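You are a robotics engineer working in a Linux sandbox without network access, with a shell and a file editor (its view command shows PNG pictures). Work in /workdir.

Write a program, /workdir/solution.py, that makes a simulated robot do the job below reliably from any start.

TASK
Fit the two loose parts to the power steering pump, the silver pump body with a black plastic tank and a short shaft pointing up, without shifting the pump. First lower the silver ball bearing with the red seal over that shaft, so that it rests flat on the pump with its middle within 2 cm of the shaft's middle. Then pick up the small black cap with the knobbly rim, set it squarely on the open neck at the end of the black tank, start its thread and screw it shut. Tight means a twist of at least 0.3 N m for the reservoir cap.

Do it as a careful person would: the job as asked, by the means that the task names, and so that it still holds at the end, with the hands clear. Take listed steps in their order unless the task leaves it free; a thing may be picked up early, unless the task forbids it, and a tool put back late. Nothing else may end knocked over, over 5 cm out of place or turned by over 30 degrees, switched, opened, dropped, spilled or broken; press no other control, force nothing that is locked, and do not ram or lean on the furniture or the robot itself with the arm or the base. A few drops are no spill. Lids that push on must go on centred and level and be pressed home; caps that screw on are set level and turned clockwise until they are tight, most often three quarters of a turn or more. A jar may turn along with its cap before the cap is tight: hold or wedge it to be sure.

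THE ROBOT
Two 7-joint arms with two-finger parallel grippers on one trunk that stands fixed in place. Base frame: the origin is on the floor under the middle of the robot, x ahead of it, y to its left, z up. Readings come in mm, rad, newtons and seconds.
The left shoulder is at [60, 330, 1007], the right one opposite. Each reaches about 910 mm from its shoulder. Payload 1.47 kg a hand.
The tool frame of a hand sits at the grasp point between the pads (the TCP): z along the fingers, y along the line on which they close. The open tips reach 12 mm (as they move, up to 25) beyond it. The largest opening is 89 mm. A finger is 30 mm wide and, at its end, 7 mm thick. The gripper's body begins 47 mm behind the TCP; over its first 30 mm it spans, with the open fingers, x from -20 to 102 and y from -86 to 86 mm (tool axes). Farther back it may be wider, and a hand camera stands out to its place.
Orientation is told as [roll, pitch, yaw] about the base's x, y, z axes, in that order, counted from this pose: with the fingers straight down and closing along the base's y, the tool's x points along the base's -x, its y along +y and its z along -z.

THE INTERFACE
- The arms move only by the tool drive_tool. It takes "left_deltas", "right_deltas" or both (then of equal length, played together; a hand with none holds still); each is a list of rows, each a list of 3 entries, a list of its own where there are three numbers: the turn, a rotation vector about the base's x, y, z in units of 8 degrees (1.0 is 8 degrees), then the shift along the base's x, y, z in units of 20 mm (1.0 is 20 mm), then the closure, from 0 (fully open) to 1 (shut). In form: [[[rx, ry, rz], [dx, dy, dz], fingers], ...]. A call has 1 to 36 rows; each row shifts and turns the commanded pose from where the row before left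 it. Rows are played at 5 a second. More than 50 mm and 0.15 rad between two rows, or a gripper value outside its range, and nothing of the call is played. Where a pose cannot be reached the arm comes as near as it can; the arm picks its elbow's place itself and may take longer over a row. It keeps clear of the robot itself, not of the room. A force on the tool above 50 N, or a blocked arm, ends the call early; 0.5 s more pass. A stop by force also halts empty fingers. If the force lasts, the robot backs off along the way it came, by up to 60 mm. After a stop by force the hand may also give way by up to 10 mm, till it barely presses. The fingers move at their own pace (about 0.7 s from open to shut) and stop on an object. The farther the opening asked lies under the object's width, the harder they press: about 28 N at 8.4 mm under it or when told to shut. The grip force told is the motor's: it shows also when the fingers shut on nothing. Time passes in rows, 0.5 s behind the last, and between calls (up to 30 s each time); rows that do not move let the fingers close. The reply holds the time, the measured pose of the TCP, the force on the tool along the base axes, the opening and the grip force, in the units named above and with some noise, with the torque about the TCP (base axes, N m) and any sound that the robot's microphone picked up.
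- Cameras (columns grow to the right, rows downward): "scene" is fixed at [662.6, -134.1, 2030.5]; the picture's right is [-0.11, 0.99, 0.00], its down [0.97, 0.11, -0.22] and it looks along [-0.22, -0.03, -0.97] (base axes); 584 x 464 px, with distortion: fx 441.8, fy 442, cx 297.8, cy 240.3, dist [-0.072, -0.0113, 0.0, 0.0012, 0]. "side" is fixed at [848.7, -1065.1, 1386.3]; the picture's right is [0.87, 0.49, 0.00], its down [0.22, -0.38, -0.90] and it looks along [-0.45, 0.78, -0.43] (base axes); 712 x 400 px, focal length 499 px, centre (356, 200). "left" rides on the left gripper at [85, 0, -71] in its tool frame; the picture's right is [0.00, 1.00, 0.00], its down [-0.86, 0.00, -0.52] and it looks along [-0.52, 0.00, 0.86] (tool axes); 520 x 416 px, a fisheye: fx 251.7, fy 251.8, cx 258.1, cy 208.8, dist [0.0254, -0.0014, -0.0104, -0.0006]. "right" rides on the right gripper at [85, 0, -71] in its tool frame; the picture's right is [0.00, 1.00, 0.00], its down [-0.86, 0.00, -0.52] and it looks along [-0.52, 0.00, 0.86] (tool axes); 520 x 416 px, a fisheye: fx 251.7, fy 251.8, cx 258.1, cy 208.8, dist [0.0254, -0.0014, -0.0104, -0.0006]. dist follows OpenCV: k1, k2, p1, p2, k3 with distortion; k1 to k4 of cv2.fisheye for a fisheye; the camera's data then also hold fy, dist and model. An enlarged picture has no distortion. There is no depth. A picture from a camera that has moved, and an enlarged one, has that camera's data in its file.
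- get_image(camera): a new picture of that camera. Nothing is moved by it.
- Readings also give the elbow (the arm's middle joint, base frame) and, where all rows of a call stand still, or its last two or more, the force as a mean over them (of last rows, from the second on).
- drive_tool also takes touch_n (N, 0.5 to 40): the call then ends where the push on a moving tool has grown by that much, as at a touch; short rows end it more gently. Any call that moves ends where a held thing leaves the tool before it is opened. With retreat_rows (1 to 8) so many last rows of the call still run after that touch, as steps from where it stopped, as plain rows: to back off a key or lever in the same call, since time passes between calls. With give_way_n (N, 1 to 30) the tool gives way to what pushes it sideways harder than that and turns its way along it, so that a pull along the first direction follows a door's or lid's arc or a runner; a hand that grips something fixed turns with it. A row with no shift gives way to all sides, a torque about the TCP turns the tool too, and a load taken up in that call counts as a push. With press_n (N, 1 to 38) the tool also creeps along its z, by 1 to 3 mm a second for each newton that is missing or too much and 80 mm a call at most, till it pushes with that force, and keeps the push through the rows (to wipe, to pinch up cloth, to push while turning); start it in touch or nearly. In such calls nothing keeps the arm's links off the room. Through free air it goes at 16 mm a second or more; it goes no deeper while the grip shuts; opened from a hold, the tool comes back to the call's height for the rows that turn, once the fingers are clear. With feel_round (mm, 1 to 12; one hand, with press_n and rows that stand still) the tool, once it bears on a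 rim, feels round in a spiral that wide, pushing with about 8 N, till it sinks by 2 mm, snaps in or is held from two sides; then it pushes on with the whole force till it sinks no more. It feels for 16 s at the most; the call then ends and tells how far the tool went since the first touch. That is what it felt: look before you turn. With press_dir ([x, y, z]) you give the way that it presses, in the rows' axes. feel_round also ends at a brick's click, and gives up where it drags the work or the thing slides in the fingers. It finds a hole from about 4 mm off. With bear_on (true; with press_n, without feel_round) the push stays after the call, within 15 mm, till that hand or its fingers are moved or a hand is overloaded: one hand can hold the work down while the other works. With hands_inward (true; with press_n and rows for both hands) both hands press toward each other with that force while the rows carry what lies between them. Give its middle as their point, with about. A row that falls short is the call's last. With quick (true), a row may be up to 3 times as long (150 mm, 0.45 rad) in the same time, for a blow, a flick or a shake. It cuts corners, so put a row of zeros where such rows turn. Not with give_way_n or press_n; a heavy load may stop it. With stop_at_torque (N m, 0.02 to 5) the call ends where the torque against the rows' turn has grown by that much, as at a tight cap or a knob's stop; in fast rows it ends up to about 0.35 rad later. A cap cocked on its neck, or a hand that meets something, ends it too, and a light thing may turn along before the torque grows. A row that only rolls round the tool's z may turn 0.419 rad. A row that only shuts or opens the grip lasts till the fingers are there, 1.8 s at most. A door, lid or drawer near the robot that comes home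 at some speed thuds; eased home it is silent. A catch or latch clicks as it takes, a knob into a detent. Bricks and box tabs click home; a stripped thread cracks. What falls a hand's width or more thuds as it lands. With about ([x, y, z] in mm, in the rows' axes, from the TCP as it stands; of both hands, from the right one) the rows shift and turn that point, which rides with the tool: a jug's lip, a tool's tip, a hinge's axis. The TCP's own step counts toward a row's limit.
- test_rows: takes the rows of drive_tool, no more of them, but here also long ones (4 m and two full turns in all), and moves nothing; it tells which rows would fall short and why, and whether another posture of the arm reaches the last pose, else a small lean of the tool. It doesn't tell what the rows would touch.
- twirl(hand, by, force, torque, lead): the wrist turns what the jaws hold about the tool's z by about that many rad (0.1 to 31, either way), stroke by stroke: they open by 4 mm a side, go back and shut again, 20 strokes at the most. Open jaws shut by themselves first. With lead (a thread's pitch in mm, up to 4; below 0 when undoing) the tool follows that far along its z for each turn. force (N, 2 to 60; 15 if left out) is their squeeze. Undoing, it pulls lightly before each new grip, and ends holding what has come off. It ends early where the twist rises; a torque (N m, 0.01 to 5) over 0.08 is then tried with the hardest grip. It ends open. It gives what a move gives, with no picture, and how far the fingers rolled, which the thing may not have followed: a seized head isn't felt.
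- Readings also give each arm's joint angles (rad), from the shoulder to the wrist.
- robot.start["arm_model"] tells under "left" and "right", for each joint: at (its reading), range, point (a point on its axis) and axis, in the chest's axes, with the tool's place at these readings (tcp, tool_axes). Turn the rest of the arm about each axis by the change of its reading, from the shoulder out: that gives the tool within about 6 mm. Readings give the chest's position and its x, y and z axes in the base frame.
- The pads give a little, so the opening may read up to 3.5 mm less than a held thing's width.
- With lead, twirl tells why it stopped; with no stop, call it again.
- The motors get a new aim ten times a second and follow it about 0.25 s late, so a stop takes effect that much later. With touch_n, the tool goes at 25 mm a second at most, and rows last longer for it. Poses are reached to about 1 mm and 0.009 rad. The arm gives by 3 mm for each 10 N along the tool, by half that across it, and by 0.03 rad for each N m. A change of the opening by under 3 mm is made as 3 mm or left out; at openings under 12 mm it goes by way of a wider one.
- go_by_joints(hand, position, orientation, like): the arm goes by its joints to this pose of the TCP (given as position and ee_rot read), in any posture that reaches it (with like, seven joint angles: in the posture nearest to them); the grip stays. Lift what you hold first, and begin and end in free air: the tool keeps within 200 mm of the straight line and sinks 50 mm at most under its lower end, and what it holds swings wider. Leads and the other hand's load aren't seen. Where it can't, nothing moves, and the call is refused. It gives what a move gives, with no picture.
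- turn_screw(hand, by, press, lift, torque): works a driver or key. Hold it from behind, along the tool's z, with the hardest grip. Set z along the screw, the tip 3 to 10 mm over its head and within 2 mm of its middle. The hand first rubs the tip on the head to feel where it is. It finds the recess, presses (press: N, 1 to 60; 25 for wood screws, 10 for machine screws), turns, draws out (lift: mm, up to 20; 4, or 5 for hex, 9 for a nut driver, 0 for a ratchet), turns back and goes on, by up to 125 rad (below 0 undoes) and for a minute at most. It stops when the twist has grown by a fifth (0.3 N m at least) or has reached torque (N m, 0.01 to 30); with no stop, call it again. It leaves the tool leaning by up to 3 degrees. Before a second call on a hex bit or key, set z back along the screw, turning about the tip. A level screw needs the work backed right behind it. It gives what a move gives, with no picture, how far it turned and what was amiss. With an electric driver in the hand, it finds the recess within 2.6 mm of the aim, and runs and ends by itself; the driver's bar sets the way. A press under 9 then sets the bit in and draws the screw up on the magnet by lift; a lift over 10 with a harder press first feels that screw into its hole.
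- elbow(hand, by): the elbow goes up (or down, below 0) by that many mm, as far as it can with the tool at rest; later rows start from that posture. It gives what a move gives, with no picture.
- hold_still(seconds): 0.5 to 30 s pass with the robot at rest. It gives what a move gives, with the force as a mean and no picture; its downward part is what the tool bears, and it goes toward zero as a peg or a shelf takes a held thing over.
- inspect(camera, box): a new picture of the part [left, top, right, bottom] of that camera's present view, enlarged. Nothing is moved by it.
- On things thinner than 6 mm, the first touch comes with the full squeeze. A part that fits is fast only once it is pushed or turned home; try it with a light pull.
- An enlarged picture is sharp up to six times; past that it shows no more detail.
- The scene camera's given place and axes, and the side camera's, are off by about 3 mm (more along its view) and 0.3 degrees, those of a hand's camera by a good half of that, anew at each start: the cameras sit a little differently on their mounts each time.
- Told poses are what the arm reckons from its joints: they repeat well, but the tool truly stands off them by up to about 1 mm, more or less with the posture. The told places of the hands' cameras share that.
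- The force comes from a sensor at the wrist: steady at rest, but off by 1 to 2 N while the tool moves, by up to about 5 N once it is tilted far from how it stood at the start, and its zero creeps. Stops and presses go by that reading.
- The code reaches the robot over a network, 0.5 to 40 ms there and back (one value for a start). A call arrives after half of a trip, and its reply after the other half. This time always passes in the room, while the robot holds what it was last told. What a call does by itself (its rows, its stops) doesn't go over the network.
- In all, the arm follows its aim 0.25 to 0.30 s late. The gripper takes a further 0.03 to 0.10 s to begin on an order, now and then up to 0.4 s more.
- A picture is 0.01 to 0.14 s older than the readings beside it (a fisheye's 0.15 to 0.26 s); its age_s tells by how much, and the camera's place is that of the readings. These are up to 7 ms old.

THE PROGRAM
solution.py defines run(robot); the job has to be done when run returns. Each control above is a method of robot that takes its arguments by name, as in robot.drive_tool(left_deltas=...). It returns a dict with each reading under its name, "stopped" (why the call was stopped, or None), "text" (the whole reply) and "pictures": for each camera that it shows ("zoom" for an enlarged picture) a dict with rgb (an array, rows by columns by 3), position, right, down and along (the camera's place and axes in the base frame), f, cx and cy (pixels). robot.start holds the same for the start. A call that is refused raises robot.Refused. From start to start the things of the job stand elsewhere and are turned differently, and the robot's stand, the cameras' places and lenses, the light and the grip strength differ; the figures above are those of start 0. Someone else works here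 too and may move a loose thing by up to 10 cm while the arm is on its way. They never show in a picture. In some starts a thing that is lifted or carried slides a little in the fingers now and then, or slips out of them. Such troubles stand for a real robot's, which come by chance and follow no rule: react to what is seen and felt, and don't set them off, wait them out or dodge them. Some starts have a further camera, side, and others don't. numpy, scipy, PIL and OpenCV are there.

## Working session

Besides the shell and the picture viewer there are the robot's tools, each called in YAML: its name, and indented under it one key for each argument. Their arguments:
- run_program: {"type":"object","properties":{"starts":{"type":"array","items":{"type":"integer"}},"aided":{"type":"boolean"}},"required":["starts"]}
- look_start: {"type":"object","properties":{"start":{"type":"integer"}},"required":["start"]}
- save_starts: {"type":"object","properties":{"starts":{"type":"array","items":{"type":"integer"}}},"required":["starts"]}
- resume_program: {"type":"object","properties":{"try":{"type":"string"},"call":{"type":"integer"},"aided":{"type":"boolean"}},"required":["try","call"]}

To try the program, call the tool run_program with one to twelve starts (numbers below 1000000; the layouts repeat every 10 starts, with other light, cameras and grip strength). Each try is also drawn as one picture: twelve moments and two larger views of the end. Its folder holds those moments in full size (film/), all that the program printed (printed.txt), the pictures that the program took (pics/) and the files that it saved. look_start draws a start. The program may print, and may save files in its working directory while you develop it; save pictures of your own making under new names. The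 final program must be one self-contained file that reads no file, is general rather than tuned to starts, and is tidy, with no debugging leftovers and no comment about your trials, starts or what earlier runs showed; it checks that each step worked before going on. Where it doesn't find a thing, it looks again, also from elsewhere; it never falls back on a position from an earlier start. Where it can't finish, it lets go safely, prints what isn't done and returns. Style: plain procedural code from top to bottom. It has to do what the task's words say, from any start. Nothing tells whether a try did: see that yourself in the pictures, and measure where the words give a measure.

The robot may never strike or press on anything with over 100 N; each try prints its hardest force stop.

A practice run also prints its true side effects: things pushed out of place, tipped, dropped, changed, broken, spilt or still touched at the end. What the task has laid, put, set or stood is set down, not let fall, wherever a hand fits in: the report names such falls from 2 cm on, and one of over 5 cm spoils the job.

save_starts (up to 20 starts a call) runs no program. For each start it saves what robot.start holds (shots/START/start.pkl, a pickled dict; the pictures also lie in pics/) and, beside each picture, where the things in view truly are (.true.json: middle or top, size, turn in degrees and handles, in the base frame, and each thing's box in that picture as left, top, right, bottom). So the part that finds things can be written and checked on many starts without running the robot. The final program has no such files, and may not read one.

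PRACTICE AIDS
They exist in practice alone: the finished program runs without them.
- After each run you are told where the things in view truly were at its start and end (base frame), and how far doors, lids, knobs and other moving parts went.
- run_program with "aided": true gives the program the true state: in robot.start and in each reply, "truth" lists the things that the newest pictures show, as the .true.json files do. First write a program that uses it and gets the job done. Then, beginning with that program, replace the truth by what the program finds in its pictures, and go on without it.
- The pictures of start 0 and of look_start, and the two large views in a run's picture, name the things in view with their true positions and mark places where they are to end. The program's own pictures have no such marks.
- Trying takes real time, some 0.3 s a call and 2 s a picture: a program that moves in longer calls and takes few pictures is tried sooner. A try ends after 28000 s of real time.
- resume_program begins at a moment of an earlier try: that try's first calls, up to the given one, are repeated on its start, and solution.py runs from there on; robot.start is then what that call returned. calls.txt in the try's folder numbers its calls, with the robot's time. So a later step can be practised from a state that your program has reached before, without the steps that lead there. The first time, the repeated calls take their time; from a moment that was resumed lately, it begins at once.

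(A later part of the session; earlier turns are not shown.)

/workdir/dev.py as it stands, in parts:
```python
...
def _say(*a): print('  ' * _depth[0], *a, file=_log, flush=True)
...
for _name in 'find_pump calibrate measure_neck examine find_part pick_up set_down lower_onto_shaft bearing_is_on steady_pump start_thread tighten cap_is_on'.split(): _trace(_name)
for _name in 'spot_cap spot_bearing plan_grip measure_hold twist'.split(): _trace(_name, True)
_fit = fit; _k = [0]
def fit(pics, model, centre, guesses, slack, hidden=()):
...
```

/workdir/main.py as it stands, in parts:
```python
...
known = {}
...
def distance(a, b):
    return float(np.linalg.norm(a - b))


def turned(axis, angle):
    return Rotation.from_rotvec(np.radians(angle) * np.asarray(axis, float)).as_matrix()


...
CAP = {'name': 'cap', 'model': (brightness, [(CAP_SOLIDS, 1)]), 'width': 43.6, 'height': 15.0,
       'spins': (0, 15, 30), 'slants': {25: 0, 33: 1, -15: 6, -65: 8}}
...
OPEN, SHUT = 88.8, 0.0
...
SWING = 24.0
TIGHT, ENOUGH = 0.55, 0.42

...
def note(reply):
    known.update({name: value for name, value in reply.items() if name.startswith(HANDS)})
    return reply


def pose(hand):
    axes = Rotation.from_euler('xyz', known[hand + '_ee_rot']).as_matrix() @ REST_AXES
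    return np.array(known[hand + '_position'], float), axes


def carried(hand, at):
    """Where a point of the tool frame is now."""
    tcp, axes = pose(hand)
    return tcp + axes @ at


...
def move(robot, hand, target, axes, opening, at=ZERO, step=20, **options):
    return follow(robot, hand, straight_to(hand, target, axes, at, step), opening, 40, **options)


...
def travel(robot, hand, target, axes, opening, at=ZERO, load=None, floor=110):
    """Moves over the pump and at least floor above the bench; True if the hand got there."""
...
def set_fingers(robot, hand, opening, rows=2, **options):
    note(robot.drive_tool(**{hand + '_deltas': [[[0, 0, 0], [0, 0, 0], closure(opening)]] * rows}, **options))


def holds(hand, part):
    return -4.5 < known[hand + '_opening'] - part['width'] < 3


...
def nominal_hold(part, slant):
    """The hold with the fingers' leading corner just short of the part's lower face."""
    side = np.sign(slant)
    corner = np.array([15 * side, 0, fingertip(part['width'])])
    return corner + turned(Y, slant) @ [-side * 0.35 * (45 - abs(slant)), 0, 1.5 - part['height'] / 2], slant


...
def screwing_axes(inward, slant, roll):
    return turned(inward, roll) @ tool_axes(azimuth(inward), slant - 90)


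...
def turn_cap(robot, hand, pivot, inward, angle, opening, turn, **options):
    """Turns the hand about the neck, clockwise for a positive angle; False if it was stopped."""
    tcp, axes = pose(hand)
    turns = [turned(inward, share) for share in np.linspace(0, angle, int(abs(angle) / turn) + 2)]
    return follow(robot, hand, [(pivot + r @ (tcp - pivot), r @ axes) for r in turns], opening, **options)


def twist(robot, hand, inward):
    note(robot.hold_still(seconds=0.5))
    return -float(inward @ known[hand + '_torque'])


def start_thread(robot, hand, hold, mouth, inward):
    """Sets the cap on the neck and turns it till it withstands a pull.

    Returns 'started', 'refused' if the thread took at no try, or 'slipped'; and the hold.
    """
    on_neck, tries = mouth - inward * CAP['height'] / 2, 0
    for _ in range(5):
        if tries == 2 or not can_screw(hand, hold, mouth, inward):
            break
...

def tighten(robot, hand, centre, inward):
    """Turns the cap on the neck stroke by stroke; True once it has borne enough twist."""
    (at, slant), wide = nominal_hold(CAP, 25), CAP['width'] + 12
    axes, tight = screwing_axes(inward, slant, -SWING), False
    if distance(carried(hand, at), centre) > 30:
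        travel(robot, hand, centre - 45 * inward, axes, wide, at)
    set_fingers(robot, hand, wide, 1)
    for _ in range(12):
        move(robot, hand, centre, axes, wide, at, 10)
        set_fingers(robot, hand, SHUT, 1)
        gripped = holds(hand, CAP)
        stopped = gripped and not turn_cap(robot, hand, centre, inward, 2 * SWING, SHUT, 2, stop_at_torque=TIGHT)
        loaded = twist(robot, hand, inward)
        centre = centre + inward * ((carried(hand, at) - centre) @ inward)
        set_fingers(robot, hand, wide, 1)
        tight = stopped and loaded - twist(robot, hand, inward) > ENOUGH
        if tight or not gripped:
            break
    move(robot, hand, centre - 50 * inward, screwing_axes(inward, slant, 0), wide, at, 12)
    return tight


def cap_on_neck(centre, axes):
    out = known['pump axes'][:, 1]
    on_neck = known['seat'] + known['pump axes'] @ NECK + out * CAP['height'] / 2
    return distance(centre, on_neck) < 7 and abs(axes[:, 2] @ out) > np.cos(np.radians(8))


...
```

```bash
cd /workdir && sed -n 316,662p main.py
```

```text
            found.append(place)
    return found


def spot_cap(pic):
    """The places of dark patches of the cap's size, lying flat or standing on its rim."""
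    height = bench() + 15
    plan = plan_view(pic, brightness(pic['rgb']), height)
    pump = plan_view(pic, cv2.dilate(silhouette(pic, pump_solids()), np.ones((3, 3), np.uint8)), height)
    around = cv2.morphologyEx(plan, cv2.MORPH_CLOSE, np.ones((23, 23), np.uint8))
    dark = ((plan < 0.5 * around) & (plan > 0) & (around > 0.35) & (pump == 0)).astype(np.uint8)
    _, labels, sizes, _ = cv2.connectedComponentsWithStats(cv2.morphologyEx(dark, cv2.MORPH_OPEN, np.ones((3, 3), np.uint8)))
    return [np.append(AREA[labels == label].mean(0), height - 7) for label, size in enumerate(sizes)
            if 30 <= size[2:4].max() * CELL <= 75 and size[4] * CELL**2 >= 350]


# ---------------------------------------------------------------- the arms

def note(reply):
    known.update({name: value for name, value in reply.items() if name.startswith(HANDS)})
    return reply


def pose(hand):
    axes = Rotation.from_euler('xyz', known[hand + '_ee_rot']).as_matrix() @ REST_AXES
    return np.array(known[hand + '_position'], float), axes


def carried(hand, at):
    """Where a point of the tool frame is now."""
    tcp, axes = pose(hand)
    return tcp + axes @ at


def tool_axes(heading, lean):
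    """Fingers down with the camera towards heading; a positive lean swings them away from that side."""
    return turned(Z, heading) @ turned(Y, lean) @ np.diag([1.0, -1.0, -1.0])


def outward(hand, point):
    return azimuth(point - known[hand + ' shoulder'])


def wrist_roll(hand, tcp, axes):
    """How far the camera's side is turned from facing away from the shoulder."""
    return wrapped(azimuth(np.cross(Z, axes[:, 1])) - outward(hand, tcp))


def strain(hand, tcp, axes):
    """A cost for a pose that is near the end of the arm's reach; 100 or more beyond it."""
    x, y, z = axes.T @ (tcp - known[hand + ' shoulder']) - 247 * Z
    stretch, roll = np.hypot(np.hypot(x, y) - 76, z), abs(wrist_roll(hand, tcp, axes))
    beyond = max(stretch - FULL_STRETCH, roll - 130, 0)
    return max(stretch - 600, 0) / 20 + (roll / 90)**2 + (100 + beyond if beyond else 0)


def bench():
    return known['seat'][2] - SEAT_HEIGHT


def pump_solids():
    return placed(TANK + BODY, known['seat'], known['pump axes'])


def note_pump(seat, axes):
    known['seat'], known['pump axes'] = seat, axes
    solids = pump_solids() + ([post(32, 0, BEARING['height']) + seat] if known.get('bearing on') else [])
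    known['obstacles'] = [(ConvexHull(solid[:, :2]).equations, solid[:, 2].max()) for solid in solids]


def rise_needed(points, margin, floor):
    """How much higher the points must be to clear the pump by margin and the bench by floor."""
    if 'seat' not in known:
        return 0.0
    rise = bench() + floor - points[:, 2].min()
    for sides, top in known['obstacles']:
        over = (points[:, :2] @ sides[:, :2].T + sides[:, 2]).max(1) < margin
        rise = max(rise, top + margin - points[over, 2].min(initial=np.inf))
    return max(rise, 0.0)


def crowding(points):
    """A cost for coming near the pump; 100 or more for meeting it or the bench."""
    return sum(cost for margin, cost in ((1, 100), (6, 4), (14, 2)) if rise_needed(points, margin, 0) > 0)


def closure(opening):
    return float(1 - min(opening / OPEN, 1))


def follow(robot, hand, poses, opening, step=30, turn=7.5, **options):
    """Drives from each pose to the next; False if something stopped the hand."""
    rows = []
    for (start, axes), (end, then) in zip(poses, poses[1:]):
        swing = Rotation.from_matrix(then @ axes.T).as_rotvec(degrees=True)
        count = int(np.ceil(max(distance(start, end) / step, np.linalg.norm(swing) / turn) - 0.001))
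        if count:
            rows += [[(swing / 8 / count).tolist(), ((end - start) / 20 / count).tolist(), closure(opening)]] * count
    return not any(note(robot.drive_tool(**{hand + '_deltas': rows[first:first + 36]}, **options))['stopped']
                   for first in range(0, len(rows), 36))


def straight_to(hand, target, axes, at, step):
    """Poses that take the tool's point at straight to target, and keep the wrist off its stop."""
    tcp, now = pose(hand)
    start, end = tcp + now @ at, target - axes @ at
    yaw = (wrist_roll(hand, end, axes) - wrist_roll(hand, tcp, now)
           + wrapped(outward(hand, end) - outward(hand, tcp)))
    rest = Rotation.from_matrix(turned(Z, -yaw) @ axes @ now.T).as_rotvec(degrees=True)
    count = int(max(distance(start, target) / step, np.hypot(yaw, np.linalg.norm(rest)) / 7)) + 1
    poses = []
    for share in np.linspace(0, 1, count + 1):
        between = turned(Z, yaw * share) @ turned(rest, share) @ now
        poses.append((start + share * (target - start) - between @ at, between))
    return poses


def move(robot, hand, target, axes, opening, at=ZERO, step=20, **options):
    return follow(robot, hand, straight_to(hand, target, axes, at, step), opening, 40, **options)


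def shift(robot, hand, by, opening, step=15, **options):
    tcp, axes = pose(hand)
    return move(robot, hand, tcp + by, axes, opening, step=step, **options)


def travel(robot, hand, target, axes, opening, at=ZERO, load=None, floor=110):
    """Moves over the pump and at least floor above the bench; True if the hand got there."""
    points = hand_points(known[hand + '_opening']) if load is None else load
    poses = straight_to(hand, target, axes, at, 30 if load is None else 20)
    rises = [rise_needed(points @ there.T + tcp, 8, floor) for tcp, there in poses]
    raised = [(tcp + Z * max(rises[max(i - 1, 0):i + 2]), there) for i, (tcp, there) in enumerate(poses)]
    return (follow(robot, hand, [poses[0], *raised, poses[-1]], opening, 42 if load is None else 28)
            and distance(carried(hand, at), target) < 6)


def set_fingers(robot, hand, opening, rows=2, **options):
    note(robot.drive_tool(**{hand + '_deltas': [[[0, 0, 0], [0, 0, 0], closure(opening)]] * rows}, **options))


def holds(hand, part):
    return -4.5 < known[hand + '_opening'] - part['width'] < 3


def park(robot, hand):
    """Takes the empty hand up and back, out of the cameras' way."""
    place, axes = known[hand + ' shoulder'] + [290, 0, 170], tool_axes(0, -10)
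    if distance(pose(hand)[0], place) < 10:
        return
    if 'seat' in known and pose(hand)[0][2] < bench() + 130:
        shift(robot, hand, Z * (bench() + 150 - pose(hand)[0][2]), known[hand + '_opening'], 25)
    travel(robot, hand, place, axes, OPEN, floor=130)


# ---------------------------------------------------------------- looking

def corrected(pic, hand):
    return dict(pic, position=np.array(pic['position']) + pose(hand)[1] @ known.get(hand + ' lens error', ZERO))


def close_up(robot, hand, target, half):
    """An enlarged picture from the hand's camera of what lies within half of target."""
    note(robot.hold_still(seconds=0.5))
    camera = dict(robot.start['pictures'][hand], position=carried(hand, LENS))
    camera['right'], camera['down'], camera['along'] = LENS_AXES @ pose(hand)[1].T
    reach = min(camera['f'] * half / distance(target, camera['position']), 150)
    middle = np.clip(project(camera, target), reach, np.array(camera['rgb'].shape[1::-1]) - reach)
    corners = np.concatenate([middle - reach, middle + reach]).astype(int).tolist()
    return corrected(robot.inspect(camera=hand, box=corners)['pictures']['zoom'], hand)


def bring_camera(robot, hand, target, away, heading=None, sight=-Z):
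    """Brings the hand's camera to look at target along sight, from that far away."""
    eye, slanted = target - away * unit(sight), turned(np.cross(unit(sight), Z), 57.3)
    headings = (outward(hand, target),) if heading is None else (heading, heading - 30, heading + 30)
    options = [(slanted @ tool_axes(side, lean), abs(lean + 25) / 10 + abs(side - headings[0]) / 10)
               for side in headings for lean in (-25, -35, -45)]
    axes, _ = min(options, key=lambda option: option[1] + strain(hand, eye - option[0] @ LENS, option[0]))
    travel(robot, hand, eye, axes, OPEN, LENS, floor=60)


def calibrate(robot, hand):
    """Measures where the camera truly sits on the hand, from the open fingers against the bench."""
    side = np.sign(known[hand + ' shoulder'][1])
    for ahead, aside in ((0, 250), (40, 210), (-30, 300)):
        target = known['seat'] + known['pump axes'] @ (55 * Y) + [ahead, side * aside, -SEAT_HEIGHT]
        bring_camera(robot, hand, target, 240, -90 * side)
        pic = close_up(robot, hand, carried(hand, [15, 0, 5]), 62)
        tcp, axes = pose(hand)
        share, seen, _ = fit([pic], FINGERS_MODEL, tcp, [axes], (3, 3, 3, .2, .2, .2), placed(FINGER_ROOTS, tcp, axes))
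        if share > 0.6:
            known[hand + ' lens error'] = axes.T @ (tcp - seen)
            return


def nearer_hand(point):
    return min(HANDS, key=lambda hand: distance(point, known[hand + ' shoulder']))


def wide_pictures(robot, near):
    """Pictures of the bench, each from somewhere else, with the hands out of the way."""
    for hand in HANDS:
        park(robot, hand)
    yield robot.get_image(camera='scene')['pictures']['scene']
    level = bench() if 'seat' in known else known['left shoulder'][2] - 120
    for x, y in (near[:2], (620, -130), (620, 130), (620, -450), (620, 450)):
        hand = nearer_hand(np.array([x, y, level]))
        bring_camera(robot, hand, np.array([x, y, level]), 380)
        note(robot.hold_still(seconds=0.5))
        yield corrected(robot.get_image(camera=hand)['pictures'][hand], hand)
        for hand in HANDS:
            park(robot, hand)
    if 'side' in robot.start['pictures']:
        yield robot.get_image(camera='side')['pictures']['side']


def fit_tank(pic, seat, axes, slack):
    return fit([pic], TANK_MODEL, seat, [axes], (slack, slack, 2 * slack, .05, .05, 5), placed(BODY[:-1], seat, axes))


def find_pump(robot):
    """Notes the pump's pose: first from its tank in a wide picture, then from its shaft close up."""
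    for pic in wide_pictures(robot, known.get('seat', 620 * X)):
        share, seat, axes = max((fit_tank(pic, *guess, 20) for guess in spot_pump(pic)), key=lambda found: found[0])
        if share < 0.42:
            continue
        hand, middle = nearer_hand(seat), seat + axes @ [10, 55, -20]
        bring_camera(robot, hand, middle, 330)
        share, seat, axes = fit_tank(close_up(robot, hand, middle, 150), seat, axes, 15)
        if share < 0.3:
            continue
        note_pump(seat, axes)
        for other in sorted(HANDS, key=lambda name: name == hand):
            if other + ' lens error' not in known:
                park(robot, HANDS[other == 'left'])
                calibrate(robot, other)
        if measure_shaft(robot, hand):
            return
    raise RuntimeError('the pump was not found')


def measure_shaft(robot, hand):
    bring_camera(robot, hand, known['seat'], 200)
    pic = close_up(robot, hand, known['seat'], 60)
    share, seat, axes = fit([pic], SHAFT_MODEL, known['seat'], [known['pump axes']], (8, 8, 8, .05, .05, 3))
    if share > 0.4:
        note_pump(seat, axes)
    return share > 0.4


def measure_neck(robot, hand):
    """The middle of the neck's mouth and the way into it, or None."""
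    mouth, (across, out, _) = known['seat'] + known['pump axes'] @ NECK, known['pump axes'].T
    across = across * np.sign(across @ (mouth - known[hand + ' shoulder']))
    axes, pics = np.column_stack([Z, np.cross(-out, Z), -out]), []
    for slant in (-0.1, 0.65):
        bring_camera(robot, hand, mouth, 195, azimuth(-out), slant * across - Z)
        pics.append(close_up(robot, hand, mouth, 40))
    share, mouth, axes = fit(pics, NECK_MODEL, mouth, [axes], (5, 5, 1, 3, .05, .05), placed(NECK_ROOT, mouth, axes))
    return (mouth, axes[:, 2]) if share > 0.4 else None


def examine(robot, hand, part, place):
    """The pose of the part that is thought to be at place, or None if it isn't there."""
    hidden = pump_solids() if part is CAP else ()
    bring_camera(robot, hand, place, 240)
    pics = [close_up(robot, hand, place, 75)]
    flat = [tool_axes(spin, 0) for spin in part['spins']]
    share, centre, axes = fit(pics, part['model'], place, flat, (20, 20, 15, .1, .1, 30), hidden)
    if share > 0.65 and abs(centre[2] - bench() - part['height'] / 2) < 4:
        return centre, axes
    bring_camera(robot, hand, place, 240, sight=turned(Z, outward(hand, place)) @ (0.45 * X) - Z)
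    pics.append(close_up(robot, hand, place, 75))
    if part is CAP:
        centre, leans = place * [1, 1, 0] + Z * (bench() + 22), (90,)
    else:
        leans = (25,)
    guesses = flat + [tool_axes(heading, lean) @ turned(Z, spin) for lean in leans
                      for heading in range(0, 360 if lean < 90 else 180, 30) for spin in part['spins'][:2]]
    share, centre, axes = fit(pics, part['model'], centre, guesses, (15, 15, 15, 15, 15, 30), hidden)
    return (centre, axes) if share > 0.42 else None


def find_part(robot, part, near, hand=None):
    """The pose of a loose part, looked for from the place near outwards."""
    tried = []
    for pic in wide_pictures(robot, near):
        places = spot_cap(pic) if part is CAP else spot_bearing(pic)
        for place in sorted(places, key=lambda place: distance(place, near))[:3]:
            looker = hand or nearer_hand(place)
            if distance(place, known[looker + ' shoulder']) > 880 or sum(distance(place, p) < 15 for p in tried) > 1:
                continue
            tried.append(place)
            park(robot, HANDS[looker == 'left'])
            found = examine(robot, looker, part, place)
            if found:
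                return found
    raise RuntimeError(f'the {part["name"]} was not found')


# ---------------------------------------------------------------- picking up and setting down
# A hold is the part's middle in the tool frame, and its slant.

def nominal_hold(part, slant):
    """The hold with the fingers' leading corner just short of the part's lower face."""
    side = np.sign(slant)
    corner = np.array([15 * side, 0, fingertip(part['width'])])
    return corner + turned(Y, slant) @ [-side * 0.35 * (45 - abs(slant)), 0, 1.5 - part['height'] / 2], slant


def load_points(part, hold):
    at, slant = hold
    disc = post(part['width'] / 2, -part['height'] / 2, part['height'] / 2)
    return np.vstack([hand_points(part['width']), *placed([disc], at, turned(Y, slant))])


def ways_to_hold(hand, centre, face, hold, points, liked):
    """The tool's axes all round a part whose z is along face, each with its cost."""
    at, slant = hold
    level = tool_axes(azimuth(face), -np.degrees(np.arccos(np.clip(-face[2], -1, 1))))
    for spin in range(0, 360, 15):
        axes = level @ turned(Z, spin) @ turned(Y, -slant)
        tcp = centre - axes @ at
        cost = strain(hand, tcp, axes) + 20 * abs(axes[2, 1]) + distance(axes[:, 1], liked[:, 1])
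        if cost < 100 and axes[2, 2] < 0 < axes[2, 0] + 0.8 and abs(axes[2, 1]) < 0.6:
            yield cost + crowding(points @ axes.T + tcp), axes


def plan_grip(hands, part, centre, faces, slants, liked):
    """The best hand, tool axes and hold for picking the part up."""
    points, plans = hand_points(part['width'] + 15), []
    for hand in hands:
        for face in faces:
            for slant, extra in slants.items():
                hold = nominal_hold(part, slant)
                plans += [(cost + extra, hand, axes, hold)
                          for cost, axes in ways_to_hold(hand, centre, face, hold, points, liked(hand))]
    cost, *plan = min(plans, key=lambda plan: plan[0], default=(100,))
    if cost >= 100:
        raise RuntimeError(f'the {part["name"]} lies where no hand can take it')
    return plan


def pick_up(robot, hand, part, centre, lying, axes, hold):
    """Looks once more from just above the part, grips it and lifts it; False if it isn't in the hand."""
    at, wide = hold[0], part['width'] + 15
    if not travel(robot, hand, centre + 40 * Z, axes, wide, at):
```

```bash
cd /workdir && wc runs/028_start1/log.txt && cut -c1-220 runs/028_start1/log.txt | head -120
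```

```text
  399  5606 32892 runs/028_start1/log.txt
 0s #0 find_pump
   fit01 0.46 [670.7 -74.4 938.4] moved [  1.    4.4 -24.3] [0.0, 0.0, 1.0] 0.1s
   22s #7 calibrate left
     fit02 0.88 [670.3 276.3 997.4] moved [ 0.  -0.8 -0.6] [0.0, -0.42, -0.91] 0.1s
   30s #11 calibrate right
     fit03 0.89 [ 669.9 -318.9  998. ] moved [-0.4 -2.8  0.2] [0.0, 0.42, -0.91] 0.1s
   fit04 0.85 [672.9 -72.8 938.3] moved [ 2.2  1.7 -0.1] [0.0, 0.0, 1.0] 0.1s
 40s #17 find_part bearing [672.9 -72.8 938.3]
    spot_bearing -> ([ 588.  -279.   866.3])
   44s #19 examine right bearing [ 588.  -279.   866.3]
     fit05 0.77 [ 594.2 -276.8  868. ] moved [6.2 2.2 1.8] [-0.0, 0.0, -1.0] 0.1s
    examine -> ([ 594.2 -276.8  868. ], [-0.0, 0.0, -1.0])
  find_part -> ([ 594.2 -276.8  868. ], [-0.0, 0.0, -1.0])
  plan_grip -> (right, [0.24, 0.1, -0.97], ([-3.2  0.  16.8], -15))
 48s #22 pick_up right bearing [ 594.2 -276.8  868. ] [-0.0, 0.0, -1.0] [0.24, 0.1, -0.97] ([-3.2  0.  16.8], -15)
   fit06 0.64 [ 595.3 -275.9  868.6] moved [1.2 1.  0.5] [-0.0, -0.0, -1.0] 0.1s
   . 27 right {'touch_n': 5} [594.1, -275.5, 885.6] F [-0.6, 0.7, -0.6] T [-0.07, -0.12, -0.03] op 76.8 []
  pick_up -> True
 56s #29 lower_onto_shaft right ([-3.2  0.  16.8], -15)
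     fit07 0.51 [ 594.8 -275.7  889.6] moved [-0.5 -0.8 -0.9] [-0.03, -0.0, -1.0] 0.1s
     fit08 0.51 [ 594.7 -275.7  889.5] moved [-0.6 -0.8 -1. ] [-0.03, -0.01, -1.0] 0.4s
    measure_hold -> ([-4.3  0.  17.6], -16.82)
     fit09 0.51 [673.1 -73.8 984.9] moved [ 0.2 -0.5 -0.3] [-0.01, 0.02, -1.0] 0.1s
     fit10 0.51 [673.1 -73.8 984.9] moved [ 0.1 -0.5 -0.3] [-0.01, 0.02, -1.0] 0.2s
    measure_hold -> ([-4.5  0.  17.8], -17.21)
   . 36 right {'touch_n': 4} [672.8, -73.6, 965.4] F [-0.9, 0.7, -1.6] T [-0.11, -0.14, -0.05] op 61.9 ["stopped in row 11 (right hand): the force on the tool changed by as much as was asked; the commanded pose now lies 
 70s #38 bearing_is_on right
   fit11 0.71 [674.  -72.5 947. ] moved [1.  0.3 0.7] [0.04, 0.01, -1.0] 0.1s
  bearing_is_on -> True
 72s #41 find_part cap [648.8 159.8 902.2] left
    spot_cap -> ([482.2 -31.8 866.3], [616.7 264.5 866.3])
   76s #43 examine left cap [616.7 264.5 866.3]
     fit12 0.92 [619.6 271.5 865.6] moved [ 2.9  6.9 -0.6] [0.0, -0.0, -1.0] 0.1s
    examine -> ([619.6 271.5 865.6], [0.0, -0.0, -1.0])
  find_part -> ([619.6 271.5 865.6], [0.0, -0.0, -1.0])
  plan_grip -> (left, [-0.11, 0.41, -0.91], ([ 6.1  0.  21. ], 25))
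 79s #46 steady_pump right
   . 48 right {'touch_n': 3} [718.2, 0.9, 962.9] F [-1.0, 0.7, 0.2] T [-0.1, -0.14, -0.06] op 0.0 ["stopped in row 9 (right hand): the force on the tool changed by as much as was asked; the commanded pose now lies on the
   . 49 right {'press_n': 20, 'press_dir': [0, 0, -1], 'bear_on': True} [718.3, 1.3, 962.8] F [-5.5, -3.7, 20.4] T [-0.24, 0.06, -0.05] op 0.0 []
  steady_pump -> True
 90s #49 measure_neck left
   fit13 0.76 [650.3 100.4 903.8] moved [1.5 0.6 1.5] [-0.0, -1.0, 0.0] 0.1s
  measure_neck -> ([650.3 100.4 903.8], [-0. -1.  0.])
 98s #55 pick_up left cap [619.6 271.5 865.6] [0.0, -0.0, -1.0] [-0.11, 0.41, -0.91] ([ 6.1  0.  21. ], 25)
   fit14 0.58 [620.6 271.1 866.5] moved [ 0.9 -0.4  0.8] [0.0, 0.0, -1.0] 0.1s
   . 60 left {'touch_n': 5} [621.7, 267.9, 887.5] F [0.0, 0.7, -0.8] T [-0.03, 0.02, 0.05] op 58.8 []
  pick_up -> True
 107s #62 start_thread left ([ 6.1  0.  21. ], 25) [650.3 100.4 903.8] [-0. -1.  0.]
     fit15 0.76 [650.3 153.2 903.6] moved [ 0.1  0.5 -0.6] [0.01, -1.0, 0.02] 0.2s
    measure_hold -> ([ 5.4 -0.  20.8], 26.24)
   . 68 left {'touch_n': 6} [652.3, 130.1, 907.2] F [-0.5, 1.2, -1.7] T [0.0, -0.18, 0.28] op 43.7 ["stopped in row 5 (left hand): the force on the tool changed by as much as was asked; the commanded pose now lies on the
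   . 69 left {'stop_at_torque': 0.3} [649.1, 129.9, 907.2] F [4.4, -2.7, -4.4] T [0.07, -0.16, 0.16] op 43.7 []
  start_thread -> (started, ([ 5.4 -0.  20.8], 26.24))
 123s #72 tighten left [650.8 108.9 903.2] [-0. -1.  0.]
   . 76 left {'stop_at_torque': 0.55} [649.3, 131.8, 906.5] F [0.9, 0.0, 2.1] T [-0.12, 0.07, 0.23] op 43.7 []
    twist -> 0.04
   . 81 left {'stop_at_torque': 0.55} [650.7, 132.3, 905.4] F [-2.0, 0.8, 0.4] T [-0.06, -0.27, 0.23] op 43.2 ['stopped in row 12 (left hand): the torque grew by the amount asked; the commanded pose is now the measured o
    twist -> -0.33
    twist -> -0.17
   . 87 left {'stop_at_torque': 0.55} [651.6, 132.4, 906.5] F [-2.6, 0.8, 0.4] T [0.02, -0.44, 0.27] op 43.7 ['stopped in row 3 (left hand): the torque grew by the amount asked; the commanded pose is now the measured one
    twist -> -0.44
    twist -> -0.18
   . 93 left {'stop_at_torque': 0.55} [651.6, 132.5, 906.3] F [-2.3, 0.5, 0.1] T [0.02, -0.49, 0.23] op 43.7 ['stopped in row 3 (left hand): the torque grew by the amount asked; the commanded pose is now the measured one
    twist -> -0.45
    twist -> -0.18
   . 99 left {'stop_at_torque': 0.55} [651.6, 133.4, 906.2] F [-1.6, 1.3, 0.0] T [-0.04, -0.28, 0.27] op 43.7 ['stopped in row 3 (left hand): the torque grew by the amount asked; the commanded pose is now the measured on
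    twist -> -0.30
    twist -> -0.16
   . 105 left {'stop_at_torque': 0.55} [652.0, 133.4, 906.1] F [-2.4, 0.9, 0.2] T [-0.06, -0.29, 0.25] op 43.7 ['stopped in row 3 (left hand): the torque grew by the amount asked; the commanded pose is now the measured o
    twist -> -0.27
    twist -> -0.17
   . 111 left {'stop_at_torque': 0.55} [651.6, 134.0, 906.2] F [-3.7, 0.8, 0.0] T [-0.07, -0.38, 0.27] op 43.7 ['stopped in row 3 (left hand): the torque grew by the amount asked; the commanded pose is now the measured o
    twist -> -0.43
    twist -> -0.15
   . 117 left {'stop_at_torque': 0.55} [651.7, 134.4, 906.4] F [-0.7, 1.1, 0.2] T [-0.04, -0.35, 0.33] op 43.7 ['stopped in row 3 (left hand): the torque grew by the amount asked; the commanded pose is now the measured o
    twist -> -0.39
    twist -> -0.16
   . 123 left {'stop_at_torque': 0.55} [651.5, 134.5, 905.8] F [-4.5, 1.8, 0.2] T [0.01, -0.36, 0.23] op 43.7 ['stopped in row 3 (left hand): the torque grew by the amount asked; the commanded pose is now the measured on
    twist -> -0.45
    twist -> -0.18
   . 129 left {'stop_at_torque': 0.55} [651.5, 134.6, 905.9] F [-4.6, 0.9, 0.5] T [-0.01, -0.34, 0.25] op 43.7 ['stopped in row 3 (left hand): the torque grew by the amount asked; the commanded pose is now the measured o
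    twist -> -0.35
    twist -> -0.18
   . 135 left {'stop_at_torque': 0.55} [651.4, 134.7, 906.1] F [-2.4, 0.6, 0.4] T [0.02, -0.33, 0.29] op 43.7 ['stopped in row 3 (left hand): the torque grew by the amount asked; the commanded pose is now the measured on
    twist -> -0.37
    twist -> -0.18
   . 141 left {'stop_at_torque': 0.55} [651.1, 134.5, 905.9] F [-1.8, 0.7, 0.1] T [-0.05, -0.37, 0.23] op 43.7 ['stopped in row 3 (left hand): the torque grew by the amount asked; the commanded pose is now the measured o
    twist -> -0.42
    twist -> -0.17
  tighten -> False
 212s #145 find_part cap [650.8 108.9 903.2] left
    spot_cap -> ()
    spot_cap -> ([316.4 128.8 866.3], [650.8 110.8 866.3], [1068.3  483.7  866.3], [1088.5  273.1  866.3])
   227s #153 examine left cap [650.8 110.8 866.3]
     fit16 0.24 [659.1 101.4 865. ] moved [ 8.3 -9.4 -1.3] [-0.0, 0.0, -1.0] 0.2s
     fit17 0.72 [650.5 109.2 903.6] moved [-0.2 -1.5 23.3] [0.0, -1.0, 0.01] 0.9s
    examine -> ([650.5 109.2 903.6], [0.0, -1.0, 0.01])
  find_part -> ([650.5 109.2 903.6], [0.0, -1.0, 0.01])
 234s #159 steady_pump right
   . 161 right {'touch_n': 3} [718.6, 1.6, 962.9] F [-0.5, 0.4, 0.5] T [-0.03, -0.09, -0.03] op 0.0 ["stopped in row 9 (right hand): the force on the tool changed by as much as was asked; the commanded pose now lies on t
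   . 162 right {'press_n': 20, 'press_dir': [0, 0, -1], 'bear_on': True} [718.3, 1.5, 962.9] F [-3.5, -2.8, 19.7] T [-0.22, 0.07, -0.04] op 0.0 []
  steady_pump -> True
 243s #162 tighten left [650.5 109.2 903.6] [-0. -1.  0.]
   . 167 left {'stop_at_torque': 0.55} [651.8, 130.8, 906.2] F [-2.0, 0.7, 0.4] T [0.0, -0.37, 0.25] op 43.7 ['stopped in row 3 (left hand): the torque grew by the amount asked; the commanded pose is now the measured one
    twist -> -0.39
    twist -> -0.16
   . 173 left {'stop_at_torque': 0.55} [651.9, 132.1, 906.7] F [-3.9, 2.6, 0.1] T [-0.05, -0.38, 0.33] op 43.7 ['stopped in row 3 (left hand): the torque grew by the amount asked; the commanded pose is now the measured o
    twist -> -0.45
    twist -> -0.18
   . 179 left {'stop_at_torque': 0.55} [651.6, 132.2, 906.6] F [-5.5, 1.7, -0.2] T [-0.12, -0.27, 0.26] op 43.7 ['stopped in row 3 (left hand): the torque grew by the amount asked; the commanded pose is now the measured 
    twist -> -0.29
    twist -> -0.18
   . 185 left {'stop_at_torque': 0.55} [651.5, 132.2, 906.4] F [-5.6, 1.3, 0.4] T [-0.02, -0.49, 0.39] op 43.7 ['stopped in row 3 (left hand): the torque grew by the amount asked; the commanded pose is now the measured o
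    twist -> -0.44
    twist -> -0.17
   . 191 left {'stop_at_torque': 0.55} [651.3, 132.1, 906.1] F [-2.6, 1.2, 0.4] T [-0.01, -0.19, 0.25] op 43.7 ['stopped in row 3 (left hand): the torque grew by the amount asked; the commanded pose is now the measured o
    twist -> -0.24
    twist -> -0.20
   . 197 left {'stop_at_torque': 0.55} [651.2, 132.6, 906.3] F [-4.2, 1.3, 0.9] T [-0.02, -0.44, 0.32] op 43.7 ['stopped in row 3 (left hand): the torque grew by the amount asked; the commanded pose is now the measured o
    twist -> -0.42
```

```bash
cd /workdir && sed -n 70,92p runs/028_start1/calls.txt | cut -c1-250; grep -n "torque" aided.py lib.py | head -20; grep -v "twist\|stop_at_torque" runs/028_start1/log.txt | sed -n 70,200p | cut -c1-170
```

```text
70 120.7 s drive_tool
71 121.7 s hold_still
72 122.7 s drive_tool
73 124.5 s drive_tool
74 126.4 s drive_tool
75 128.0 s drive_tool
76 133.5 s drive_tool
77 134.5 s hold_still
78 135.5 s drive_tool
79 137.5 s drive_tool
80 139.0 s drive_tool
81 143.2 s drive_tool
82 144.2 s hold_still
83 145.2 s drive_tool
84 146.2 s hold_still
85 147.5 s drive_tool
86 149.0 s drive_tool
87 150.0 s drive_tool
88 151.0 s hold_still
89 151.9 s drive_tool
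90 153.0 s hold_still
91 153.7 s drive_tool
92 155.4 s drive_tool
aided.py:70:            if r['left_torque'][1] > 0.5: break
aided.py:71:        if r['left_torque'][1] > 0.5: break
aided.py:72:    print('tight', i, k, r['left_torque'])
lib.py:63:    print(tag, 't', r['time_s'], h, r[h + '_position'], r[h + '_ee_rot'], 'F', r[h + '_force'], 'T', r[h + '_torque'], 'open', r[h + '_opening'], r[h + '_grip_force'], 'q', r[h + '_joint angles'], r['stopped'], extra)
lib.py:83:    print(tag, r['time_s'], 'rim', (pos(h) + rot(h) @ rim).round(1), 'F', r[h + '_force'], 'T', r[h + '_torque'], r[h + '_opening'], r[h + '_grip_force'], extra)
    spot_cap -> ()
    spot_cap -> ([397.4 705.  866.3], [650.9 110.2 866.3], [820.6 242.3 866.3], [819.7 286.  866.3], [970.2 106.5 866.3])
   342s #245 examine left cap [650.9 110.2 866.3]
     fit18 0.23 [658.8 100.7 865.1] moved [ 7.9 -9.5 -1.2] [-0.0, 0.0, -1.0] 0.2s
     fit19 0.73 [650.2 108.7 903.9] moved [-0.6 -1.5 23.6] [0.0, -1.0, 0.0] 0.7s
    examine -> ([650.2 108.7 903.9], [0.0, -1.0, 0.0])
  find_part -> ([650.2 108.7 903.9], [0.0, -1.0, 0.0])
 348s #251 steady_pump right
   . 253 right {'touch_n': 3} [718.3, 1.3, 962.9] F [-0.6, 0.5, 0.5] T [-0.08, -0.12, -0.04] op 0.0 ["stopped in row 8 (right hand): the force on the tool changed by as m
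   . 254 right {'press_n': 20, 'press_dir': [0, 0, -1], 'bear_on': True} [718.1, 1.1, 962.8] F [-3.8, -2.5, 19.3] T [-0.2, 0.04, -0.02] op 0.0 []
  steady_pump -> True
 357s #254 tighten left [650.2 108.7 903.9] [-0. -1.  0.]
  tighten -> False
 440s #329 find_part cap [650.2 108.7 903.9] left
    spot_cap -> ()
    spot_cap -> ([440.1 685.8 866.3], [650.9 110.  866.3], [820.5 290.6 866.3], [1068.8  483.6  866.3])
   456s #337 examine left cap [650.9 110.  866.3]
     fit20 0.26 [641.4 101.  857.6] moved [-9.5 -9.  -8.7] [0.0, 0.0, -1.0] 0.1s
     fit21 0.71 [650.2 108.7 905.5] moved [-0.7 -1.2 25.2] [0.0, -1.0, -0.0] 0.8s
    examine -> ([650.2 108.7 905.5], [0.0, -1.0, -0.0])
  find_part -> ([650.2 108.7 905.5], [0.0, -1.0, -0.0])
 462s #343 steady_pump right
   . 345 right {'touch_n': 3} [718.4, 2.3, 963.0] F [-0.9, 0.6, 0.2] T [-0.07, -0.16, -0.04] op 0.0 ["stopped in row 9 (right hand): the force on the tool changed by as m
   . 346 right {'press_n': 20, 'press_dir': [0, 0, -1], 'bear_on': True} [718.1, 2.1, 962.9] F [-3.1, -0.7, 20.4] T [-0.15, -0.03, -0.03] op 0.0 []
  steady_pump -> True
 472s #346 tighten left [650.2 108.7 905.5] [-0. -1.  0.]
  tighten -> False
 555s #421 find_part cap [650.2 108.7 905.5] left
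    spot_cap -> ()
    spot_cap -> ([439.  686.  866.3], [651.  109.9 866.3], [969.1 105.2 866.3], [1068.9  483.1  866.3])
   572s #429 examine left cap [651.  109.9 866.3]
     fit22 0.23 [657.6 100.  866.4] moved [ 6.6 -9.8  0.1] [-0.0, 0.0, -1.0] 0.2s
     fit23 0.74 [649.2 108.4 906. ] moved [-1.8 -1.5 25.7] [0.01, -1.0, -0.01] 1.1s
    examine -> ([649.2 108.4 906. ], [0.01, -1.0, -0.01])
  find_part -> ([649.2 108.4 906. ], [0.01, -1.0, -0.01])
 577s #435 steady_pump right
   . 437 right {'touch_n': 3} [718.1, 2.1, 962.9] F [-0.9, 0.4, 0.3] T [-0.06, -0.14, -0.02] op 0.0 ["stopped in row 9 (right hand): the force on the tool changed by as m
   . 438 right {'press_n': 20, 'press_dir': [0, 0, -1], 'bear_on': True} [717.9, 2.0, 962.8] F [-2.9, -2.3, 20.0] T [-0.18, 0.02, -0.01] op 0.0 []
  steady_pump -> True
 588s #438 tighten left [649.2 108.4 906. ] [-0. -1.  0.]
  tighten -> False
 671s #513 find_part cap [649.2 108.4 906. ] left
    spot_cap -> ()
    spot_cap -> ([647.6 108.6 866.3], [968.4 104.3 866.3], [1068.6  483.2  866.3])
   687s #521 examine left cap [647.6 108.6 866.3]
     fit24 0.25 [657.  100.2 867.8] moved [ 9.4 -8.4  1.5] [-0.0, 0.0, -1.0] 0.1s
     fit25 0.72 [648.4 108.  903.7] moved [ 0.9 -0.6 23.4] [0.01, -1.0, 0.01] 0.9s
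    examine -> ([648.4 108.  903.7], [0.01, -1.0, 0.01])
  find_part -> ([648.4 108.  903.7], [0.01, -1.0, 0.01])
 692s #527 steady_pump right
   . 529 right {'touch_n': 3} [717.8, 2.1, 962.8] F [-1.0, 0.5, 0.5] T [-0.06, -0.1, -0.03] op 0.0 ["stopped in row 9 (right hand): the force on the tool changed by as mu
   . 530 right {'press_n': 20, 'press_dir': [0, 0, -1], 'bear_on': True} [717.7, 1.9, 962.7] F [-4.1, -2.8, 20.7] T [-0.2, 0.09, -0.01] op 0.0 []
  steady_pump -> True
 702s #530 tighten left [648.4 108.  903.7] [-0. -1.  0.]
  tighten -> False
 785s #605 find_part cap [648.4 108.  903.7] left
    spot_cap -> ()
    spot_cap -> ([316.6 128.7 866.3], [648.  109.5 866.3], [820.3 237.6 866.3], [1069.   483.3  866.3])
   801s #613 examine left cap [648.  109.5 866.3]
     fit26 0.24 [656.5 100.  868.3] moved [ 8.5 -9.5  2. ] [0.0, 0.0, -1.0] 0.2s
     fit27 0.71 [647.9 108.3 906. ] moved [-0.1 -1.2 25.7] [0.01, -1.0, -0.01] 1.1s
    examine -> ([647.9 108.3 906. ], [0.01, -1.0, -0.01])
  find_part -> ([647.9 108.3 906. ], [0.01, -1.0, -0.01])
 807s #619 steady_pump right
   . 621 right {'touch_n': 3} [718.2, 1.5, 962.8] F [-0.7, 0.6, 0.3] T [-0.06, -0.1, -0.05] op 0.0 ["stopped in row 9 (right hand): the force on the tool changed by as mu
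   . 622 right {'press_n': 20, 'press_dir': [0, 0, -1], 'bear_on': True} [717.8, 1.3, 962.8] F [-3.3, -2.8, 19.7] T [-0.16, 0.04, -0.01] op 0.0 []
  steady_pump -> True
 817s #622 tighten left [647.9 108.3 906. ] [-0. -1.  0.]
  tighten -> False
 902s #697 find_part cap [647.9 108.3 906. ] left
    spot_cap -> ()
    spot_cap -> ([647.  109.  866.3], [820.2 237.7 866.3], [969.  105.4 866.3], [1068.7  483.7  866.3])
   916s #705 examine left cap [647.  109.  866.3]
     fit28 0.26 [638.2  99.7 857.8] moved [-8.8 -9.4 -8.5] [0.0, 0.0, -1.0] 0.3s
     fit29 0.73 [683.2  80.6 882.7] moved [ 36.2 -28.5   2.5] [-0.49, -0.87, 0.05] 1.4s
    examine -> ([683.2  80.6 882.7], [-0.49, -0.87, 0.05])
  find_part -> ([683.2  80.6 882.7], [-0.49, -0.87, 0.05])
 lens [-0.4  0.  -0.9] [2.4 0.4 1.3] qmax [2.7 1.8 2.2 2.5 2.2 2.4 2.7] [3.1 1.2 2.8 2.3 1.3 2.  1.9]
```

View /workdir/runs/028_start1/film.png

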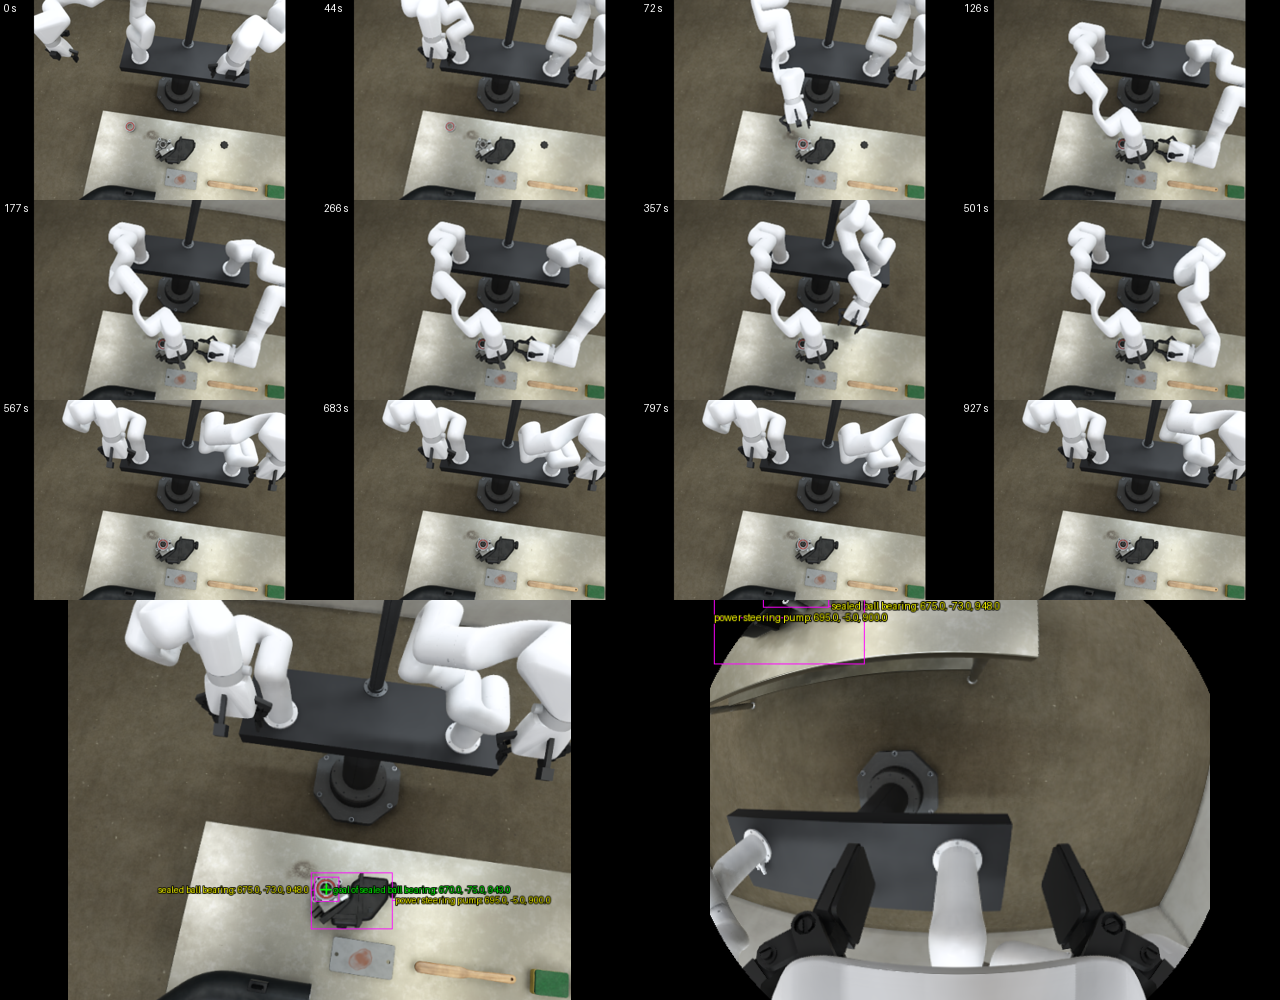

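```bash
cd /workdir && cat main.py > solution.py && cat >> solution.py <<'EOF'

np.set_printoptions(suppress=True, precision=2, linewidth=200)
def run(robot):
    note(robot.start); hand = 'left'; inward = -Y
    at, slant = nominal_hold(CAP, 25)
    centre = carried(hand, at); R0 = pose(hand)[1]
    def ang(): return (Rotation.from_matrix(pose(hand)[1] @ R0.T).as_rotvec(degrees=True) @ inward).round(1)
    def show(tag): print(tag, 'ang', ang(), 'F', known['left_force'], 'T', known['left_torque'], known['left_opening'], known['left_grip_force'])
    note(robot.hold_still(seconds=0.5)); show('start')
    class S:
        def drive_tool(self, **k):
            r = robot.drive_tool(**k); print([l for l in r['text'].split('\n') if not l.startswith(('time_s', 'left', 'right', 'chest'))]); return r
    turn_cap(S(), hand, centre, inward, 48, SHUT, 2, stop_at_torque=0.55); show('stopped')
    note(robot.hold_still(seconds=0.5)); show('still')
    for k in range(8):
        r = turned(inward, 2); tcp, axes = pose(hand)
        d = (centre + r @ (tcp - centre) - tcp) / 20
        note(robot.drive_tool(left_deltas=[[(inward * 2 / 8).tolist(), d.tolist(), 1.0]])); show('step')
        note(robot.hold_still(seconds=0.5)); show('  still')
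    set_fingers(robot, hand, 56, 1); show('open')
    note(robot.hold_still(seconds=0.5)); show('  still')
EOF
```

```text
(no output)
```

resume_program:
  try: "028_start1"
  call: 80
  aided: true

```text
start 1: the program ran to its end; ended at 162 s after 21 calls; force stops 0; side effects: steering pump is still touched; picture: runs/029_start1/film.png
truly, at the start (base frame, mm): sealed ball bearing middle [595.0, -276.0, 868.0], turned -139.0 degrees; power steering pump middle [696.0, -6.0, 900.0], turned 0.0 degrees; reservoir cap middle [620.0, 270.0, 867.0], turned -90.0 degrees
truly, at the end (base frame, mm): sealed ball bearing middle [675.0, -73.0, 948.0], turned -131.0 degrees; power steering pump middle [696.0, -6.0, 900.0], turned 0.0 degrees; reservoir cap middle [650.0, 108.0, 904.0], turned 180.0 degrees; pump shaft middle [674.0, -72.0, 953.0], turned to 0.0 degrees (shut 0.0, open 360.0); bare steel backing plate middle [835.0, 50.0, 865.0], turned -90.0 degrees; wire brush middle [835.0, 320.0, 880.0], turned -90.0 degrees; machined pump bracket middle [1031.0, 97.0, 871.0], turned -90.0 degrees; hose clamp middle [1087.0, -67.0, 866.0], turned -90.0 degrees; intake tube middle [1016.0, -282.0, 911.0], turned -90.0 degrees; hose clamp middle [1093.0, -62.0, 879.0], turned -90.0 degrees; steering hose fitting middle [1041.0, 233.0, 870.0], turned -90.0 degrees
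truly, parts that move: pump shaft turns from 0 (shut) to 360 (open) degrees: 0 at the start, 0 to 0 on the way, 0 at the end
start ang -0.0 F [-0.3, 0.6, 2.7] T [-0.1, -0.14, 0.26] 43.9 27.5
['stopped in row 12 (left hand): the torque grew by the amount asked; the commanded pose is now the measured one']
stopped ang 19.8 F [-4.6, 1.2, 0.1] T [0.02, -0.51, 0.25] 43.2 27.2
still ang 19.8 F [-4.7, 0.7, 0.2] T [0.05, -0.5, 0.24] 43.2 27.1
step ang 20.3 F [-0.1, 0.1, -0.2] T [-0.14, 0.22, 0.22] 43.2 27.0
  still ang 20.3 F [0.1, 0.5, -0.1] T [-0.14, 0.26, 0.23] 43.2 27.3
step ang 21.7 F [-1.4, 0.7, 0.2] T [-0.04, 0.53, 0.21] 43.2 27.2
  still ang 21.7 F [-2.2, 0.5, 0.2] T [-0.02, 0.5, 0.29] 43.2 26.7
step ang 23.4 F [-2.9, 0.3, 0.6] T [-0.03, 0.62, 0.24] 43.2 27.5
  still ang 23.5 F [-2.8, 0.0, 1.1] T [-0.02, 0.55, 0.27] 43.2 27.3
step ang 25.5 F [-2.6, 0.4, 1.5] T [-0.09, 0.75, 0.42] 43.7 27.4
  still ang 25.5 F [-2.8, 0.4, 1.4] T [-0.1, 0.75, 0.43] 43.7 27.6
step ang 27.9 F [-2.1, 0.0, 0.1] T [-0.04, 0.59, 0.37] 43.7 27.5
  still ang 27.9 F [-2.3, 0.4, 0.2] T [-0.01, 0.56, 0.37] 43.7 27.4
step ang 29.9 F [0.4, 0.3, 0.3] T [0.01, 0.55, 0.22] 43.9 27.6
  still ang 30.0 F [0.6, 0.2, 0.2] T [0.03, 0.54, 0.2] 43.9 27.6
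step ang 31.9 F [-2.0, 0.2, 0.1] T [-0.02, 0.52, 0.19] 43.9 28.1
  still ang 32.0 F [-1.7, 0.6, 0.3] T [-0.08, 0.53, 0.06] 43.9 28.0
step ang 34.1 F [1.4, -0.5, 0.0] T [-0.05, 0.51, 0.18] 43.9 27.9
  still ang 34.1 F [1.0, -0.5, 0.2] T [-0.02, 0.49, 0.2] 43.9 27.6
open ang 35.1 F [-2.2, 0.5, 0.1] T [-0.05, -0.17, 0.19] 55.7 0.0
  still ang 35.1 F [-1.9, 0.2, 0.2] T [-0.02, -0.16, 0.16] 55.7 0.1
```

```bash
cd /workdir && python - <<'EOF'
s = open('main.py').read()
old = s[s.index('def twist(robot, hand, inward):'):s.index('def start_thread')]
s = s.replace(old, '''def twist(hand, inward):
    """The torque that acts against turning the cap clockwise, with the sensor's offset still in it."""
    return -float(inward @ known[hand + '_torque'])


''')
old = s[s.index('def tighten(robot'):s.index('def cap_on_neck')]
s = s.replace(old, '''def tighten(robot, hand, centre, inward):
    """Turns the cap on the neck stroke by stroke; True once it has borne enough twist."""
    (at, slant), wide = nominal_hold(CAP, 25), CAP['width'] + 12
    axes, tight = screwing_axes(inward, slant, -SWING), False
    if distance(carried(hand, at), centre) > 30:
        travel(robot, hand, centre - 45 * inward, axes, wide, at)
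    set_fingers(robot, hand, wide, 1)
    for _ in range(12):
        move(robot, hand, centre, axes, wide, at, 10)
        idle = twist(hand, inward)
        set_fingers(robot, hand, SHUT, 1)
        gripped = holds(hand, CAP)
        for _ in range(16 if gripped else 0):
            turn_cap(robot, hand, centre, inward, SWING / 8, SHUT, 4)
            if twist(hand, inward) - idle > TIGHT:
                break
        note(robot.hold_still(seconds=0.5))
        loaded = twist(hand, inward)
        set_fingers(robot, hand, wide, 1)
        tight = loaded - twist(hand, inward) > ENOUGH
        if tight or not gripped:
            break
    move(robot, hand, centre - 50 * inward, screwing_axes(inward, slant, 0), wide, at, 12)
    return tight


''')
s = s.replace('TIGHT, ENOUGH = 0.55, 0.42', 'TIGHT, ENOUGH = 0.6, 0.48')
open('main.py', 'w').write(s)
d = open('dev.py').read()
d = d.replace("'spot_cap spot_bearing plan_grip measure_hold twist'", "'spot_cap spot_bearing plan_grip measure_hold'")
d = d.replace("_fit = fit;", """_twist = twist; _tw = []
def twist(hand, inward):
    r = _twist(hand, inward); _tw.append(round(r, 2)); return r
_tighten = tighten
def tighten(*a):
    _tw.clear(); r = _tighten(*a); _say('twists', _tw); return r
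_park = park
def park(robot, hand):
    n = _n[0]; _park(robot, hand)
    if _n[0] > n: _say('parked', hand, known[hand + '_joint angles'], known[hand + '_elbow'])
_fit = fit;""")
open('dev.py', 'w').write(d)
EOF
cat main.py dev.py > solution.py
```

```text
(no output)
```

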